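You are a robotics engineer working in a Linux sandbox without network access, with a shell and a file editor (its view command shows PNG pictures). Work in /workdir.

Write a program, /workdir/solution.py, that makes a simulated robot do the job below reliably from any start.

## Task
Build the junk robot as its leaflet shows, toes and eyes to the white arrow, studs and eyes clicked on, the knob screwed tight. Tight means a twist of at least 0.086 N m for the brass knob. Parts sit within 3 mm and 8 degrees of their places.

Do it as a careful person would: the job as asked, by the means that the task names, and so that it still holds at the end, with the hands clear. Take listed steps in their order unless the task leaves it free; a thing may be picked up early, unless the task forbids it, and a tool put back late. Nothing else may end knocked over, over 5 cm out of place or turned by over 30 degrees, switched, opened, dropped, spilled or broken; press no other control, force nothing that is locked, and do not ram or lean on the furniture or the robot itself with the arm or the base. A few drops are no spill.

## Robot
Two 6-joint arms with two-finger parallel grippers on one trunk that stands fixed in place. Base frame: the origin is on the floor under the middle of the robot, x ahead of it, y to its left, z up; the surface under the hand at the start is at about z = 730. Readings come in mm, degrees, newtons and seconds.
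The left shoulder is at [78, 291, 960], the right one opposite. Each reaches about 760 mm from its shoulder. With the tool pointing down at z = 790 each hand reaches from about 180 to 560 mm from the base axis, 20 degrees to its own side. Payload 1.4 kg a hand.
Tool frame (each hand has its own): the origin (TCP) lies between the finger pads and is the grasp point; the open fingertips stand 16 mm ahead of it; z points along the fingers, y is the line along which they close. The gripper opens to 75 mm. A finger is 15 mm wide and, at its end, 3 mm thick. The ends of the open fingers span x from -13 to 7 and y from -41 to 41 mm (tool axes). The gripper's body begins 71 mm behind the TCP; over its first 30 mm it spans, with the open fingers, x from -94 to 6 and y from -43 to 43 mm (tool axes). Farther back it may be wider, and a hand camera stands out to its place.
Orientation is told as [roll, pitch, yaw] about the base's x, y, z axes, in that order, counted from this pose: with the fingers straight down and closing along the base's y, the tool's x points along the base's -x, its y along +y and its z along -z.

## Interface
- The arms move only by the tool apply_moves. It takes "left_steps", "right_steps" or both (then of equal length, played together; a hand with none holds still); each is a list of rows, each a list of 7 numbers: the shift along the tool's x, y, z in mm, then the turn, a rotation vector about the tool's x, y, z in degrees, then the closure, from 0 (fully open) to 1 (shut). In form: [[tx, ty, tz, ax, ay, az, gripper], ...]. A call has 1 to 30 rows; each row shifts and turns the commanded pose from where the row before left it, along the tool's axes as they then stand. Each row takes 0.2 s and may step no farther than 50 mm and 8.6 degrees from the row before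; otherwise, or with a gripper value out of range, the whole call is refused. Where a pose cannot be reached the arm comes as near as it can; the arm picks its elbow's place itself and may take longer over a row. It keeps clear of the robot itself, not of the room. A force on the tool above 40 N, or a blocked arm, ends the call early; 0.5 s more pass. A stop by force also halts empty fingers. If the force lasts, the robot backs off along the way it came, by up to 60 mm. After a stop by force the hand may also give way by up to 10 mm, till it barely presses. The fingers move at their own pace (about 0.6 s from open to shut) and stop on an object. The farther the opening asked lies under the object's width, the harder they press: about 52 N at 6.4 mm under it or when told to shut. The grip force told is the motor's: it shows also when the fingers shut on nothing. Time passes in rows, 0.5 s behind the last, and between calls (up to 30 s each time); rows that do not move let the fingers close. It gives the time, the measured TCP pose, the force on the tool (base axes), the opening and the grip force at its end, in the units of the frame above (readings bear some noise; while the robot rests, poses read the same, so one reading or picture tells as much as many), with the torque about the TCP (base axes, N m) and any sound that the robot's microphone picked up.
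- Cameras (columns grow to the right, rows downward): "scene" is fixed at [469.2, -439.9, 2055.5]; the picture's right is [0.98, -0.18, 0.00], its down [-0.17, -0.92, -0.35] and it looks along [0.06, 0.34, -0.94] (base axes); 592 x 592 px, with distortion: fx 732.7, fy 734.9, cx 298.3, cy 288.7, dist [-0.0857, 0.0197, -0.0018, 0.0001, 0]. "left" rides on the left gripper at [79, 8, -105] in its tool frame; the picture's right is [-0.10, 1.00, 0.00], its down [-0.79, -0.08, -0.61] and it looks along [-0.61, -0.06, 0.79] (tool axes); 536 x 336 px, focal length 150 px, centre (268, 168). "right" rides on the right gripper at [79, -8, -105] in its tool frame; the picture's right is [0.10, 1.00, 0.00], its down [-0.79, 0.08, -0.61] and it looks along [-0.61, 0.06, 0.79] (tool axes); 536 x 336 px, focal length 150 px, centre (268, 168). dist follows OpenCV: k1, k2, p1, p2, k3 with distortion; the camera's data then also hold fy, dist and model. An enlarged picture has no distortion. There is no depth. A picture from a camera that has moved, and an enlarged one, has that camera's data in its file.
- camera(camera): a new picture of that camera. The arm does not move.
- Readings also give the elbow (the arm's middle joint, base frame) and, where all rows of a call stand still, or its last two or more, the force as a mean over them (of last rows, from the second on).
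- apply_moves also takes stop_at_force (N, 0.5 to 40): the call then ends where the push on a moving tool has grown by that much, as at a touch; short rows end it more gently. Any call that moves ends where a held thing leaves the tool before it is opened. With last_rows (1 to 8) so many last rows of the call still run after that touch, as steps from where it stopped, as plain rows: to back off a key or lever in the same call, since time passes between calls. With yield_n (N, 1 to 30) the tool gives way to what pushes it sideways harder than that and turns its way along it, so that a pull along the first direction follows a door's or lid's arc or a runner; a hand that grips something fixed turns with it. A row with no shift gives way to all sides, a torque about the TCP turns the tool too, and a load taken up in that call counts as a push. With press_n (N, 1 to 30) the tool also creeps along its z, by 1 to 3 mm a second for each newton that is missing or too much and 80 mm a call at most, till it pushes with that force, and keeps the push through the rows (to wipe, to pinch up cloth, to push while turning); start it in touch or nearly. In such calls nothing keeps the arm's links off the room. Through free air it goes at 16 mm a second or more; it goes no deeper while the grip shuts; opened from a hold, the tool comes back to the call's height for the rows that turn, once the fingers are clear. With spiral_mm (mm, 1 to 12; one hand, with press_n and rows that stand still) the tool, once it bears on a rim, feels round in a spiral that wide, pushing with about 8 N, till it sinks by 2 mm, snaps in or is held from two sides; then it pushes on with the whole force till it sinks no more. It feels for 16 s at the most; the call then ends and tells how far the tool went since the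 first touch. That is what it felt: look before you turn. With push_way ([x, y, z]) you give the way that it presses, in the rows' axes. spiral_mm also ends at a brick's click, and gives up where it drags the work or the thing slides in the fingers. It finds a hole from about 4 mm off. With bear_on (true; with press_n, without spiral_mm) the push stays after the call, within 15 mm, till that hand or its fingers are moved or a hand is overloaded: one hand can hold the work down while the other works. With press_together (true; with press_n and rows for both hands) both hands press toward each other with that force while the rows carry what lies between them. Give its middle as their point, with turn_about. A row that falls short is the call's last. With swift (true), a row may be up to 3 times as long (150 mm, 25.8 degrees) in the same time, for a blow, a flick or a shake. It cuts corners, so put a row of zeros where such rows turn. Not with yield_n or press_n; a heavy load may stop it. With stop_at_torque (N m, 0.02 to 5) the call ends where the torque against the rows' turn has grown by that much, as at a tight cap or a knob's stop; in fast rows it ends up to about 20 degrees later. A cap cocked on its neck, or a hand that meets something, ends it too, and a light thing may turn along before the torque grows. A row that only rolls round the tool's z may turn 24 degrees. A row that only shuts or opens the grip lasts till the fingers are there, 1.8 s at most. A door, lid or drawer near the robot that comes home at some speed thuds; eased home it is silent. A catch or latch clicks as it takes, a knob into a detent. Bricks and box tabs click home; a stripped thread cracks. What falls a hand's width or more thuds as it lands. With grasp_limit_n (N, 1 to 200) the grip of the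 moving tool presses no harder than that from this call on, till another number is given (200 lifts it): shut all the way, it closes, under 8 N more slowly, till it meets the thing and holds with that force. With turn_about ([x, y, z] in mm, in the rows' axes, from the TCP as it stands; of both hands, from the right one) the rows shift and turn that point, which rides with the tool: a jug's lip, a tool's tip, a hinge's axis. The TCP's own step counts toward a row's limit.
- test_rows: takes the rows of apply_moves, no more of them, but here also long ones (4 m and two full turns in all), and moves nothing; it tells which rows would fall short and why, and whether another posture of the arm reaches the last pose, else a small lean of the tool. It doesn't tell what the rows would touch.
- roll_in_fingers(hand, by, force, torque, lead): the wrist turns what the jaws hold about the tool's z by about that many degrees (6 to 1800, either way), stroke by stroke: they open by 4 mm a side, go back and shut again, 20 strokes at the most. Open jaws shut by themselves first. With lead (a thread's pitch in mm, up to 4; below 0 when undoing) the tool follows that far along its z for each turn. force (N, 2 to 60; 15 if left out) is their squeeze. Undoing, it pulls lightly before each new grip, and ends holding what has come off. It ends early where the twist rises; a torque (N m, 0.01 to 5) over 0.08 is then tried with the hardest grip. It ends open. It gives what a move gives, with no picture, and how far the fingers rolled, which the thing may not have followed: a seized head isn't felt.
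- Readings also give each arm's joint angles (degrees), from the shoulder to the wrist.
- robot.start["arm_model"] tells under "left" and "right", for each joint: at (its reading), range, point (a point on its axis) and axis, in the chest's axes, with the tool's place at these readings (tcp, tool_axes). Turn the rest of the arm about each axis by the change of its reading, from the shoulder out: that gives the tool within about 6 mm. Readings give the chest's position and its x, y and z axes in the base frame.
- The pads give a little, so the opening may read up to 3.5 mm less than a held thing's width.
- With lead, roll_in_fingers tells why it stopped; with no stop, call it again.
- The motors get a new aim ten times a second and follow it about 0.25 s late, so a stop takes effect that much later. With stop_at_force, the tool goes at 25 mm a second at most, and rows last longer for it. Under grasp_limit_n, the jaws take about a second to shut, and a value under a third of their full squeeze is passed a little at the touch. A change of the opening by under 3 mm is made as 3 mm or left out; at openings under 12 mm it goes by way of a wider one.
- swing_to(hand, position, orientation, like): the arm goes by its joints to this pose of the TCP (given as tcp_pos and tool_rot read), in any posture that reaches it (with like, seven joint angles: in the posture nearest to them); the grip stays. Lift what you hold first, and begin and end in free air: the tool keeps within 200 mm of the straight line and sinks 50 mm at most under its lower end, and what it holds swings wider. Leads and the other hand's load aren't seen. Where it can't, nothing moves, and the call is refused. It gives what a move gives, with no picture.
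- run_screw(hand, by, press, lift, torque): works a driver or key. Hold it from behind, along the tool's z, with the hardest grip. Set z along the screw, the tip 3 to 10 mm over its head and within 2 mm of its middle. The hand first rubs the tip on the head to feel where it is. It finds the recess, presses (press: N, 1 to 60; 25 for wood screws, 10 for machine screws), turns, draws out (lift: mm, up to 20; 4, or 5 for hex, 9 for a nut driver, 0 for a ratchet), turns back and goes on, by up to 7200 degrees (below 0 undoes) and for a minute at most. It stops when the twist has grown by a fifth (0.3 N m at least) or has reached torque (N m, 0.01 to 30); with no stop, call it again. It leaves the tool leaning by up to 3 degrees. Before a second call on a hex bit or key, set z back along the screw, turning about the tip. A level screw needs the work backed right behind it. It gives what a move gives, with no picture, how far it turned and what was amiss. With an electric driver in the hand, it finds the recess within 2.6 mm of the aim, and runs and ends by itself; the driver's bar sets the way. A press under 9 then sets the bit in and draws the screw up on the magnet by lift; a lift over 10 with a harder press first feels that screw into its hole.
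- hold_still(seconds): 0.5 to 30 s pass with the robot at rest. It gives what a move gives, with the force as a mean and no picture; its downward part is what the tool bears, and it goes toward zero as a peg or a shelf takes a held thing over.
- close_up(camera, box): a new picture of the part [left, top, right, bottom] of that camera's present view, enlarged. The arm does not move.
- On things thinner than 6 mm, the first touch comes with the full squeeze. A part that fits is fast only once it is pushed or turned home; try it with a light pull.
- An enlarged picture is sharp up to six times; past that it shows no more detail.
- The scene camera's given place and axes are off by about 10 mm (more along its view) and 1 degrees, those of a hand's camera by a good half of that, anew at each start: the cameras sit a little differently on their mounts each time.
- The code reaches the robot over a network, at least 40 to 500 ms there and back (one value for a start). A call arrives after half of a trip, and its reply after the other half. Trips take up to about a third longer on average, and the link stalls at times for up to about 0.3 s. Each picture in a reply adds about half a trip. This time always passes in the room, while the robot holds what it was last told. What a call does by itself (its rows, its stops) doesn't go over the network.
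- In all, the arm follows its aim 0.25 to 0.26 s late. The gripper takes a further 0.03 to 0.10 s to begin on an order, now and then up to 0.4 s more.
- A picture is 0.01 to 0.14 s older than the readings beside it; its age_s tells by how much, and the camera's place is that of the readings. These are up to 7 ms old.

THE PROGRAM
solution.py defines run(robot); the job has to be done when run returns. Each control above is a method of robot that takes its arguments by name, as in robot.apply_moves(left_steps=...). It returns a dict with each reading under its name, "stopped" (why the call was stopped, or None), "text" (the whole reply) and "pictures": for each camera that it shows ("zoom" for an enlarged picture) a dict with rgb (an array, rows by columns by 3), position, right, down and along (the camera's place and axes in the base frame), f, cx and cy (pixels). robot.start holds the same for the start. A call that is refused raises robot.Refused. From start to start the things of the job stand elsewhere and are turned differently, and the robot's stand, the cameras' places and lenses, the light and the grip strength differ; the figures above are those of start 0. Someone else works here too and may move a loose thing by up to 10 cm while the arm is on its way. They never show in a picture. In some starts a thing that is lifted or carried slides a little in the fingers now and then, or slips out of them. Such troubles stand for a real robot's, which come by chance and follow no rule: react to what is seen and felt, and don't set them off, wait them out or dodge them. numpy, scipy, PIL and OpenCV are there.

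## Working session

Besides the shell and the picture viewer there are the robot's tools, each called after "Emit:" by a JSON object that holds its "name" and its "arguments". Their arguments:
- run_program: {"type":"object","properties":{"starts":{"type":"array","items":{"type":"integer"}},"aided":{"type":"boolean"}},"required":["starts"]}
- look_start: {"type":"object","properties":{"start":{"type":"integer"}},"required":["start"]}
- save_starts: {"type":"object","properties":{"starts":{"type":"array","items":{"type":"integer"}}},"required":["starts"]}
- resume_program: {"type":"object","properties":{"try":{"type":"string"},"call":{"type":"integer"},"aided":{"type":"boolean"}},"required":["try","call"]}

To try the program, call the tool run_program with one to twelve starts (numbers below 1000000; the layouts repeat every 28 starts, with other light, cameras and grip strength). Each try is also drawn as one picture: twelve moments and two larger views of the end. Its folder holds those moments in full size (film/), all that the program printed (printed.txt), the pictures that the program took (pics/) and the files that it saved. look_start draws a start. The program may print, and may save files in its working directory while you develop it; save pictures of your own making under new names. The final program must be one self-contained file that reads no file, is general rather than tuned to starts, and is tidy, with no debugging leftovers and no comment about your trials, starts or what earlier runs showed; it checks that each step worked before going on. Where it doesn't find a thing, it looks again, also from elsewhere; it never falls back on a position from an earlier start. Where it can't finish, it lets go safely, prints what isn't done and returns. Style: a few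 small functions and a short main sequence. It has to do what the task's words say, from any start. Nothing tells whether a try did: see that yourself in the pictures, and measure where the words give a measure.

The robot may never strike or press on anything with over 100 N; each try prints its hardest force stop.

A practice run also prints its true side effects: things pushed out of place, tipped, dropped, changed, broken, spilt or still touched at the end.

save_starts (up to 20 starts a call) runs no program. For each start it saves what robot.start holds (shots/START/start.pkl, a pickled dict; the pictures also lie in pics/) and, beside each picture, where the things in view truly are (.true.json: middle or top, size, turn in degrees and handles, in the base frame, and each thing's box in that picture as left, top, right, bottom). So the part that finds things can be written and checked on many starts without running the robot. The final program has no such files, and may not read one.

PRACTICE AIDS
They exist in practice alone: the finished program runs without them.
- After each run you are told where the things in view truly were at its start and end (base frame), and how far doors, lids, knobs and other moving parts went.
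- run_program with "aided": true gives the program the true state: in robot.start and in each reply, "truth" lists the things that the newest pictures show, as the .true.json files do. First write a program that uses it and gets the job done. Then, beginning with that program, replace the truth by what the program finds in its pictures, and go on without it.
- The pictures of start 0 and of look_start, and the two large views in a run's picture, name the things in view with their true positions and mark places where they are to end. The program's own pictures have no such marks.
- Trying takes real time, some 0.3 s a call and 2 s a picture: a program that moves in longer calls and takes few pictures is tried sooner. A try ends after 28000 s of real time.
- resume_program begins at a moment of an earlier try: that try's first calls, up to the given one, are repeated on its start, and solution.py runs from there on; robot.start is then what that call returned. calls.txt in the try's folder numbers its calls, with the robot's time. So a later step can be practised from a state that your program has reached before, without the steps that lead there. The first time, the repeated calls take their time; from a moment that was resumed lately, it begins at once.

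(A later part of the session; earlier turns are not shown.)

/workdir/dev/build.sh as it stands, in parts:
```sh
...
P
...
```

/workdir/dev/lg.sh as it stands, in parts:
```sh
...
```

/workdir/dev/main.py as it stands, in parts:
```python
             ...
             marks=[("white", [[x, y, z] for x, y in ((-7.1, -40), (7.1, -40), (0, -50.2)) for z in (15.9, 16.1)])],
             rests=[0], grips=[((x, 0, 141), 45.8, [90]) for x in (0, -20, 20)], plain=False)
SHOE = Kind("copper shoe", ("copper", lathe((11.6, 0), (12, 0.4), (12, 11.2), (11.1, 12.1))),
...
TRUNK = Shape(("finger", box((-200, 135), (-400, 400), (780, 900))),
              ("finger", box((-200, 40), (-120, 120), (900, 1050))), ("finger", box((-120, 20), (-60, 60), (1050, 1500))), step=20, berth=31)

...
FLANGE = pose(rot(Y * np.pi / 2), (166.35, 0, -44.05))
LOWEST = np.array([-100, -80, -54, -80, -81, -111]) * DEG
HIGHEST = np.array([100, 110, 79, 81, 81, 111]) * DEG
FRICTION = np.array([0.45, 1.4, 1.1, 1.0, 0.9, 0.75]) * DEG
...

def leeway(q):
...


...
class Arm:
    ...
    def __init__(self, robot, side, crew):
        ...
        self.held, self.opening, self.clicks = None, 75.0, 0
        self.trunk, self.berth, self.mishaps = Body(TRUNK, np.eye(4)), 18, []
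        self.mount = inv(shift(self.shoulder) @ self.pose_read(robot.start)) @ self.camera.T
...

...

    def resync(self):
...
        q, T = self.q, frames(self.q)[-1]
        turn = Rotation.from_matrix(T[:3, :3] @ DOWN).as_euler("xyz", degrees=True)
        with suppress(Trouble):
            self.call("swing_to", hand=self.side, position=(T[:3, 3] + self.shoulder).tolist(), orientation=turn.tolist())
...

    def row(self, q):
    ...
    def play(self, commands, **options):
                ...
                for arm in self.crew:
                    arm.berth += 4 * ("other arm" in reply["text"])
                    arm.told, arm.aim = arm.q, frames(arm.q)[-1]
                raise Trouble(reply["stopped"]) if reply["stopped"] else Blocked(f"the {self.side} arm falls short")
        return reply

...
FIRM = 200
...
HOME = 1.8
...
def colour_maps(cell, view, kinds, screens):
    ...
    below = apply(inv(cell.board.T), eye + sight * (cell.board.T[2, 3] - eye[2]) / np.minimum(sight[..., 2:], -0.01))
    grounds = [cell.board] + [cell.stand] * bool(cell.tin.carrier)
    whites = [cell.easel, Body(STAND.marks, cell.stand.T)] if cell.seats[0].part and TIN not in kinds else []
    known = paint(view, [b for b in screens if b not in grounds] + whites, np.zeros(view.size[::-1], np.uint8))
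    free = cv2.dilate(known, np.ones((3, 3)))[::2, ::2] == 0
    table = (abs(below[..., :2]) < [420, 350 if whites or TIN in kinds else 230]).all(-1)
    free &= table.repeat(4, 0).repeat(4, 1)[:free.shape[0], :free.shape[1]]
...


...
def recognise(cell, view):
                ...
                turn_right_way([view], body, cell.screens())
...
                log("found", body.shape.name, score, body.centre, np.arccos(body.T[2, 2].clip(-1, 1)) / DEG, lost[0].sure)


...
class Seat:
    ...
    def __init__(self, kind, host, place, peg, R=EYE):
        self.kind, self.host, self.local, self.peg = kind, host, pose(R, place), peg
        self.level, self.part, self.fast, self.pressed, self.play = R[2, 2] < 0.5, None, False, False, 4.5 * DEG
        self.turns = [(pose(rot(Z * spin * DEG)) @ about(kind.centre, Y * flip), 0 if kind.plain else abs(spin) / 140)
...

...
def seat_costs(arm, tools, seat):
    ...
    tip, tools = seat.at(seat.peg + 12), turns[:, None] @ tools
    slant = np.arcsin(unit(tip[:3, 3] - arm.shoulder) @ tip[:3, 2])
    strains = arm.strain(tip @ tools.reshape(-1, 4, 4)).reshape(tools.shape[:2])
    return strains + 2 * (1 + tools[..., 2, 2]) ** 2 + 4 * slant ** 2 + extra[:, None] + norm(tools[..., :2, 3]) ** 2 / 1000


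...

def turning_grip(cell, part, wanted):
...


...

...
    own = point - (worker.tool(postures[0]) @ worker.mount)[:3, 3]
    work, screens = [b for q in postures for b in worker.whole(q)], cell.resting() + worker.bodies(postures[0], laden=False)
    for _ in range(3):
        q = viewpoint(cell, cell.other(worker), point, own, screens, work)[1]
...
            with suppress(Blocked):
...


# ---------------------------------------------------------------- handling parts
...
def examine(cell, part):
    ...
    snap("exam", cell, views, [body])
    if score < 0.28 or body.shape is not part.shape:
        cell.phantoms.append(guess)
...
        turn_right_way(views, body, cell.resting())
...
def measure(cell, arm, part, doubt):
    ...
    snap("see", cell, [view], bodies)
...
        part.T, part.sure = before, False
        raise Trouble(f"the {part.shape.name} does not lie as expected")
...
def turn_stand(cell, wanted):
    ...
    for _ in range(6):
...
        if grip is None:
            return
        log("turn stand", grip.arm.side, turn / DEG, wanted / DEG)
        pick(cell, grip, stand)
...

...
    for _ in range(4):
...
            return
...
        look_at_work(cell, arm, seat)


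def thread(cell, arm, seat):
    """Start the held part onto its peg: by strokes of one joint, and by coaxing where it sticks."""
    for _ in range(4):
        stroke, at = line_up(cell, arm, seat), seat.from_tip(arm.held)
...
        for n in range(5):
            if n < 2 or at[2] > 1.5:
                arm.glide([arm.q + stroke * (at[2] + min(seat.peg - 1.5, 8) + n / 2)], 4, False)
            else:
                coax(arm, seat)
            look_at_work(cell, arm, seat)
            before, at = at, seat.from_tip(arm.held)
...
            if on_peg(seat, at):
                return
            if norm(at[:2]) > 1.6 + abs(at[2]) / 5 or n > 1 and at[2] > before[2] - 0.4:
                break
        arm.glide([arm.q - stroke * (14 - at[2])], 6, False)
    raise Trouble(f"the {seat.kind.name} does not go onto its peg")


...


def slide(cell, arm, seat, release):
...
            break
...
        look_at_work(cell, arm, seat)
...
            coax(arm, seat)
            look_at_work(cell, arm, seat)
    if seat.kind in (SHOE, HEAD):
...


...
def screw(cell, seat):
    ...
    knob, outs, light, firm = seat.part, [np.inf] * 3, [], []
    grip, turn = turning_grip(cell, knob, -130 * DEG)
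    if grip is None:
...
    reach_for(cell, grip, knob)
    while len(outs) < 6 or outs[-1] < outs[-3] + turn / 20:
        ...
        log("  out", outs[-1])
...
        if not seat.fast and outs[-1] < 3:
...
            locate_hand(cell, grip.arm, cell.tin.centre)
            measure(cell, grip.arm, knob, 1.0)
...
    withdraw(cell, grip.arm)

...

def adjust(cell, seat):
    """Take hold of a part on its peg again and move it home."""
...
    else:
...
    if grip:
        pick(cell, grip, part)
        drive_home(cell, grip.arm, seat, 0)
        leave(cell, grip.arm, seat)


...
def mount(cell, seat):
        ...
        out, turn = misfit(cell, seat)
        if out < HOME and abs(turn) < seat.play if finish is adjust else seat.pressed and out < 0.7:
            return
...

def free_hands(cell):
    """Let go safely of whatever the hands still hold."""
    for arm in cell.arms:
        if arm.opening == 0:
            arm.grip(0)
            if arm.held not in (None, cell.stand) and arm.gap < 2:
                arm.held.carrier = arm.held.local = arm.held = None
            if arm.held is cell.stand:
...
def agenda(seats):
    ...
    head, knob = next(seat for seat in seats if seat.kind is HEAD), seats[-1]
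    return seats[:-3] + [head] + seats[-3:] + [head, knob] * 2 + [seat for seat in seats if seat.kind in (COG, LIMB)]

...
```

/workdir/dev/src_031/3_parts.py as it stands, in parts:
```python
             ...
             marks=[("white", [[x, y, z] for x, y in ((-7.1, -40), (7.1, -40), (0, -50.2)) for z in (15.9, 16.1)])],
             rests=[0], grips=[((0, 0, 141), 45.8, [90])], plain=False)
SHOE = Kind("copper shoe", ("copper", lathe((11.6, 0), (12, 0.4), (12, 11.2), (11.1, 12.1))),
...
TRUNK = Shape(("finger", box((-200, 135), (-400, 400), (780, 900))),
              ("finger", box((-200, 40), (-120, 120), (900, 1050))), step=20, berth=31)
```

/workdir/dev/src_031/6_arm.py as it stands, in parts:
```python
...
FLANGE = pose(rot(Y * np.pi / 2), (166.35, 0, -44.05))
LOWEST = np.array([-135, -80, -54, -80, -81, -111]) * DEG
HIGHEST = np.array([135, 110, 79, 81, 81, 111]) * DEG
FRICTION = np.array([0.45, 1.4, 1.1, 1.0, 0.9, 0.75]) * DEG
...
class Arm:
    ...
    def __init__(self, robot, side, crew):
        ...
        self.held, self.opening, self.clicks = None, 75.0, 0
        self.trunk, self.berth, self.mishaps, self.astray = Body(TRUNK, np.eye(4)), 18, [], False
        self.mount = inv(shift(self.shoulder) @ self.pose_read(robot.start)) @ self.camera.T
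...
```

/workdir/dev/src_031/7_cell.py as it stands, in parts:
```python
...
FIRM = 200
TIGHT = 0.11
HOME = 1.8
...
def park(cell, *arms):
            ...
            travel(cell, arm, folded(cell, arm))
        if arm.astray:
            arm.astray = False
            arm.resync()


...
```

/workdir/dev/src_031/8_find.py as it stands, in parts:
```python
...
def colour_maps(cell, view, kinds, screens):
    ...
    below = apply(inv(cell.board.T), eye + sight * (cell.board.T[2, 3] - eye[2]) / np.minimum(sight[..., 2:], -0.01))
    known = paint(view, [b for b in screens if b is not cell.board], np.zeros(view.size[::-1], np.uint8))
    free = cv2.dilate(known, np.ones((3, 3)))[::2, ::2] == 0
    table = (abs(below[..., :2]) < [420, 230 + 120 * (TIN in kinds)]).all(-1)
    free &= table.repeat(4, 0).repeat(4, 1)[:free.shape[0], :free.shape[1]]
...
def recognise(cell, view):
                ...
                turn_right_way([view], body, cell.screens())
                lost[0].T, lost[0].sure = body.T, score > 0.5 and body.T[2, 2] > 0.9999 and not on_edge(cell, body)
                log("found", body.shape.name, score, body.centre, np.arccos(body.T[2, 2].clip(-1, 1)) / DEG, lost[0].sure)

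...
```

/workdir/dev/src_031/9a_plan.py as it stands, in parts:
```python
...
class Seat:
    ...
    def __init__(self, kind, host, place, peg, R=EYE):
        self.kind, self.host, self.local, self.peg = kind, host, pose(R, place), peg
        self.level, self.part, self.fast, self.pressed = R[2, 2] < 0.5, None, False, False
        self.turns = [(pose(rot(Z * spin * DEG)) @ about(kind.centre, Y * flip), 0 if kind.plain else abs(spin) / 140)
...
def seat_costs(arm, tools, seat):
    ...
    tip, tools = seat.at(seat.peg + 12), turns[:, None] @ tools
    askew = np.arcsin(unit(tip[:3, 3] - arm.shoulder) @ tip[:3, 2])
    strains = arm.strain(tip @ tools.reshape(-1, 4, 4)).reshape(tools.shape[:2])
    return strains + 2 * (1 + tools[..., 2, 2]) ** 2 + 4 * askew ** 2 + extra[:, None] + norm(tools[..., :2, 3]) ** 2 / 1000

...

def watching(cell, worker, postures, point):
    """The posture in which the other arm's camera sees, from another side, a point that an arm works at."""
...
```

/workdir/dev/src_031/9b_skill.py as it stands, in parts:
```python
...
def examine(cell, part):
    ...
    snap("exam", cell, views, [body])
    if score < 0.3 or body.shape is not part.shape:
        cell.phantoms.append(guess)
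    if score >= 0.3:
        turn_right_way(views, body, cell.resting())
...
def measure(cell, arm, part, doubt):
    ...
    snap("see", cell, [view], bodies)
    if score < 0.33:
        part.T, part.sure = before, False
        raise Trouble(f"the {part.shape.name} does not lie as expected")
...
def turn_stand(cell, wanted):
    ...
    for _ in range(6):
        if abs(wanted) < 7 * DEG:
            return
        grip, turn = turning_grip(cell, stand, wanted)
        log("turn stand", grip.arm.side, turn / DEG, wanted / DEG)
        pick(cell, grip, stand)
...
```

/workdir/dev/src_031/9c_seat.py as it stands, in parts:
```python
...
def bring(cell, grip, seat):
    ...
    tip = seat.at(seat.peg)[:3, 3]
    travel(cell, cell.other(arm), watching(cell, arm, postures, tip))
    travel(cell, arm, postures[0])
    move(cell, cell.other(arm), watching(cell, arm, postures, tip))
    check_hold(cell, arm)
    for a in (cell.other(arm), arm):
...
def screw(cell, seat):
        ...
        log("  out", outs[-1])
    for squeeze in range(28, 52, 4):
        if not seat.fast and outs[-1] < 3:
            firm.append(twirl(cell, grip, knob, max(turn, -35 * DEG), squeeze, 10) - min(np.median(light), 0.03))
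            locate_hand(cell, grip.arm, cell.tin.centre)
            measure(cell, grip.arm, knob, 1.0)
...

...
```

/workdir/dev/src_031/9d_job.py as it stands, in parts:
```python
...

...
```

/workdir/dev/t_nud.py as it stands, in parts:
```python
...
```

```bash
cd /workdir/dev; cat > e_.py <<'E'
from ed import *
# search
rep('''    known = paint(view, [b for b in screens if b is not cell.board], np.zeros(view.size[::-1], np.uint8))
''','''    grounds = [cell.board] + [cell.stand] * bool(cell.tin.carrier)
    whites = [cell.easel, Body(STAND.marks, cell.stand.T)] if cell.seats[0].part and TIN not in kinds else []
    known = paint(view, [b for b in screens if b not in grounds] + whites, np.zeros(view.size[::-1], np.uint8))
''')
rep("[420, 230 + 120 * (TIN in kinds)]","[420, 350 if whites or TIN in kinds else 230]")
# resync
func('resync','''    def resync(self):
        """Make the commanded pose known again: it becomes the pose read, as it does for both arms when a call is stopped."""
        q, T = self.q, frames(self.q)[-1]
        turn = Rotation.from_matrix(T[:3, :3] @ DOWN).as_euler("xyz", degrees=True)
        with suppress(Trouble):
            self.call("swing_to", hand=self.side, position=(T[:3, 3] + self.shoulder).tolist(), orientation=turn.tolist())
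            self.told, self.aim = q, T
''',cls=True)
rep('''                    arm.berth += 4 * ("other arm" in reply["text"])
                self.astray = True
                self.resync()
''','''                    arm.berth += 4 * ("other arm" in reply["text"])
                    arm.told, arm.aim = arm.q, frames(arm.q)[-1]
''')
rep("self.mishaps, self.astray = Body(TRUNK, np.eye(4)), 18, [], False","self.mishaps = Body(TRUNK, np.eye(4)), 18, []")
rep('''        if arm.astray:
            arm.astray = False
            arm.resync()
''','')
rep('''        try:
            free_hands(cell)
''','''        try:
            for arm in cell.arms:
                arm.resync()
            free_hands(cell)
''')
# limits
rep("[-135, -80,","[-100, -80,");rep("[135, 110,","[100, 110,")
func('leeway','''def leeway(q):
    """How far the joints are from their limits, and the wrist from the first joint's axis; below zero where q cannot be taken."""
    upper, lower = q[..., 1], q[..., 1] + q[..., 2]
    ahead = 264 * np.sin(upper) + 245 * np.cos(lower) + 60 * np.sin(lower)
    return np.minimum(np.minimum(q - LOWEST, HIGHEST - q).min(-1), (ahead - 35) / 100)
''')
rep("(900, 1050))), step=20","(900, 1050))), (\"finger\", box((-120, 20), (-60, 60), (1050, 1500))), step=20")
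# thresholds
rep('''    if score < 0.33:
        part.T, part.sure''','''    if score < 0.26:
        part.T, part.sure''')
rep("score < 0.3 or body.shape","score < 0.28 or body.shape");rep("if score >= 0.3:","if score >= 0.28:")
rep('''                lost[0].T, lost[0].sure = body.T, score > 0.5 and body.T[2, 2] > 0.9999 and not on_edge(cell, body)
''','''                as_laid_out = body.T[2, 2] > 0.9999 and not on_edge(cell, body) and not cell.arms[0].sightings
                lost[0].T, lost[0].sure = body.T, score > 0.5 and as_laid_out
''')
# stand
rep("grips=[((0, 0, 141), 45.8, [90])]","grips=[((x, 0, 141), 45.8, [90]) for x in (0, -20, 20)]")
rep('''        if abs(wanted) < 7 * DEG:
            return
        grip, turn = turning_grip(cell, stand, wanted)
''','''        grip, turn = turning_grip(cell, stand, wanted) if abs(wanted) > 7 * DEG else (None, 0)
        if grip is None:
            return
''')
func('turning_grip','''def turning_grip(cell, part, wanted):
    """The grip that turns a part most of the wanted way, if there is any, and how far that is."""
    trials = [(cost + 3 * abs(wanted - turn) + norm(apply(grip.local, 6 * Z)[:2]) / 50, grip, turn)
              for cost, grip in Chances(cell, part.shape, part.T).ranked() if (turn := free_turn(cell, grip, part, wanted))]
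    return min(trials, key=lambda t: t[0], default=(0, None, 0))[1:]
''')
# watcher
func('watching','''def watch(cell, worker, postures, point):
    """Bring the other arm's camera to see, from another side, a point that an arm works at."""
    own = point - (worker.tool(postures[0]) @ worker.mount)[:3, 3]
    work, screens = [b for q in postures for b in worker.whole(q)], cell.resting() + worker.bodies(postures[0], laden=False)
    for _ in range(3):
        q = viewpoint(cell, cell.other(worker), point, own, screens, work)[1]
        if q is not None:
            with suppress(Blocked):
                return move(cell, cell.other(worker), q)
    raise Blocked("no place from which to watch")
''')
rep('''    travel(cell, cell.other(arm), watching(cell, arm, postures, tip))
    travel(cell, arm, postures[0])
    move(cell, cell.other(arm), watching(cell, arm, postures, tip))
''','''    with suppress(Blocked):
        watch(cell, arm, postures, tip)
    travel(cell, arm, postures[0])
    watch(cell, arm, postures, tip)
''')
func('thread','''def ease_off(cell, arm, seat, stroke, rest):
    """Draw the hand back while the other's camera has the host pushed off its rest; rocking back would shake the part off."""
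    for _ in range(4):
        lean = (apply(cell.other(arm).camera.T, rest) - seat.host.centre) @ seat.at()[:3, 2]
        log("  lean", lean)
        if lean < 1.2 or not on_peg(seat, seat.from_tip(arm.held)):
            return
        arm.glide([arm.q - stroke * min(lean, 2.5)], 3, False)
        look_at_work(cell, arm, seat)


def thread(cell, arm, seat):
    """Start the held part onto its peg: by strokes of one joint, and by coaxing where it sticks."""
    for _ in range(4):
        stroke, at = line_up(cell, arm, seat), seat.from_tip(arm.held)
        rest = apply(inv(cell.other(arm).camera.T), seat.host.centre)
        for n in range(5):
            if n < 2 or at[2] > 1.5:
                arm.glide([arm.q + stroke * (at[2] + min(seat.peg - 1.5, 8) + n / 2)], 4, False)
            else:
                coax(arm, seat)
            look_at_work(cell, arm, seat)
            before, at = at, seat.from_tip(arm.held)
            if on_peg(seat, at) and seat.kind is EYEBALL:
                ease_off(cell, arm, seat, stroke, rest)
                at, rest = seat.from_tip(arm.held), apply(inv(cell.other(arm).camera.T), seat.host.centre)
            if on_peg(seat, at):
                return
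            if norm(at[:2]) > 1.6 + abs(at[2]) / 5 or n > 1 and at[2] > before[2] - 0.4:
                break
        arm.glide([arm.q - stroke * (14 - at[2])], 6, False)
    raise Trouble(f"the {seat.kind.name} does not go onto its peg")
''')
func('slide','''def askew(seat, part):
    """By how much a part on a seat has to be turned to face the front."""
    return heading((inv(part.T) @ seat.at())[:, 0])


def slide(cell, arm, seat, release):
    """Move the held part along its peg until it is about so far out, coaxing it where it sticks."""
    part, most = arm.held, 20
    wanted = release - seat.peg + (8 if seat.kind is KNOB else 1 if seat.level else 5)
    for beyond in (3, 4, 7, 7, 10):
        at = seat.from_tip(part)
        if at[2] < wanted or not on_peg(seat, at):
            break
        step = min(at[2] - wanted + beyond, most)
        arm.go(squared(part, seat, seat.peg + at[2] - step) @ inv(arm.hold), 6, free=False)
        look_at_work(cell, arm, seat)
        most = 99 if at[2] - seat.from_tip(part)[2] > 0.6 * step else 20
        if most == 20 and seat.from_tip(part)[2] > wanted + 3 and not seat.level:
            coax(arm, seat)
            look_at_work(cell, arm, seat)
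    if seat.kind in (SHOE, HEAD):
        if abs(askew(seat, part)) > 3 * DEG:
            arm.circle(part.T[:3, 3], askew(seat, part), 8)
        arm.trim(seat.at() @ inv(arm.hold), apply(arm.hold, [20 * X, -20 * X]), Z, 0.9, 100)
''')
rep('''    askew = np.arcsin(''','''    slant = np.arcsin(''');rep("4 * askew ** 2","4 * slant ** 2")
func('adjust','''def adjust(cell, seat):
    """Take hold of a part on its peg again and move it home."""
    part = seat.part
    if seat.kind in (SHOE, HEAD) and abs(askew(seat, part)) > 8 * DEG:
        grip = turning_grip(cell, part, askew(seat, part))[0]
    else:
        grip = min(free_grips(cell, part, 6), key=lambda g: g[0], default=(0, None))[1]
    seat.play = min(seat.play + DEG, 6.5 * DEG)
    if grip:
        pick(cell, grip, part)
        drive_home(cell, grip.arm, seat, 0)
        leave(cell, grip.arm, seat)
''')
rep("self.fast, self.pressed = R[2, 2] < 0.5, None, False, False","self.fast, self.pressed, self.play = R[2, 2] < 0.5, None, False, False, 4.5 * DEG")
rep("abs(turn) < 4.5 * DEG if finish","abs(turn) < seat.play if finish")
rep('''    grip, turn = turning_grip(cell, knob, -130 * DEG)
''','''    grip, turn = turning_grip(cell, knob, -130 * DEG)
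    if grip is None:
        raise Trouble("no grip turns the knob")
''')
rep('''    for squeeze in range(28, 52, 4):
        if not seat.fast and outs[-1] < 3:
            firm.append(twirl(cell, grip, knob, max(turn, -35 * DEG), squeeze, 10) - min(np.median(light), 0.03))
            locate_hand(cell, grip.arm, cell.tin.centre)
            measure(cell, grip.arm, knob, 1.0)
            seat.fast = len(firm) > 2 and np.mean(firm[-3:]) > TIGHT
''','''    for squeeze in range(28, 44, 2):
        if not seat.fast and outs[-1] < 3:
            firm.append(twirl(cell, grip, knob, max(turn, -30 * DEG), squeeze, 10) - min(np.median(light), 0.03))
            locate_hand(cell, grip.arm, cell.tin.centre)
            measure(cell, grip.arm, knob, 1.0)
            seat.fast = len(firm) > 1 and min(firm[-2:]) > TIGHT and np.mean(firm[-2:]) > 1.35 * TIGHT
''')
rep("TIGHT = 0.11","TIGHT = 0.086")
rep("seats[-3:] + [head, knob] + [seat","seats[-3:] + [head, knob] * 2 + [seat")
E
python3 e_.py; bash build.sh; grep -n "suppress(Trouble)\|suppress(Blocked)\|except Blocked" src/*.py | cut -c1-80; for s in 25 118 124 129; do awk '/==== seat 18/{k=1} k&&/  seat/{print $0; exit}' ../runs/033_start$s/log.txt; done;  bash lg.sh 033_start25 470 500 100 | grep take; python3 t_nud.py 033_start25 492 498 | sed -E 's/ +/ /g'
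```

```text
src/6_arm.py:172:        with suppress(Trouble):
src/7_cell.py:151:    except Blocked:
src/9a_plan.py:383:            with suppress(Blocked):
src/9b_skill.py:97:                    with suppress(Blocked):
src/9b_skill.py:211:    with suppress(Trouble):
src/9b_skill.py:234:        with suppress(Trouble):
src/9c_seat.py:49:    with suppress(Blocked):
src/9c_seat.py:151:    with suppress(Trouble):
src/9d_job.py:62:    with suppress(Trouble):
#2313   seat 0.55 [ 0.34 -0.17  0.13] [-0.26  0.   -3.11]
#1674   seat 0.54 [-0.45  0.11  0.1 ] [-0.11  0.01  0.24]
#2481   seat 0.6 [0.27 0.14 0.07] [ 0.14 -0.51  1.89]
#1588   seat 0.5 [ 0.13 -0.33  0.35] [-0.24 -0.16 -1.1 ]
#483 take spice tin right lean 45.0 [593.14 87.06 760.1]
492 r glide [ 33.3 65.7 -38. 15.8 10.9 -0.9] pulse want [ 0.1 3.1 -0.3 -2.3 -0.7 0.7] got [ 0.1 3.2 -0.5 -2.1 -0.9 0.8]
494 r glide [ 33.5 68.9 -38.6 13.7 10. -0.1] pulse want [ 0.1 0.6 0.3 -1. 0.2 0. ] got [ 0. 0.8 0.2 -0.7 -0. 0. ]
495 r nudge [ 33.5 69.7 -38.4 13. 10. -0.1] pulse [ 0. -3.9 -0.1 -2.5 1.8 0.1] want [ 0. -0.2 0. -0.3 0.4 0. ] got [-0.1 -0.6 0. -1.1 0.7 0. ]
```

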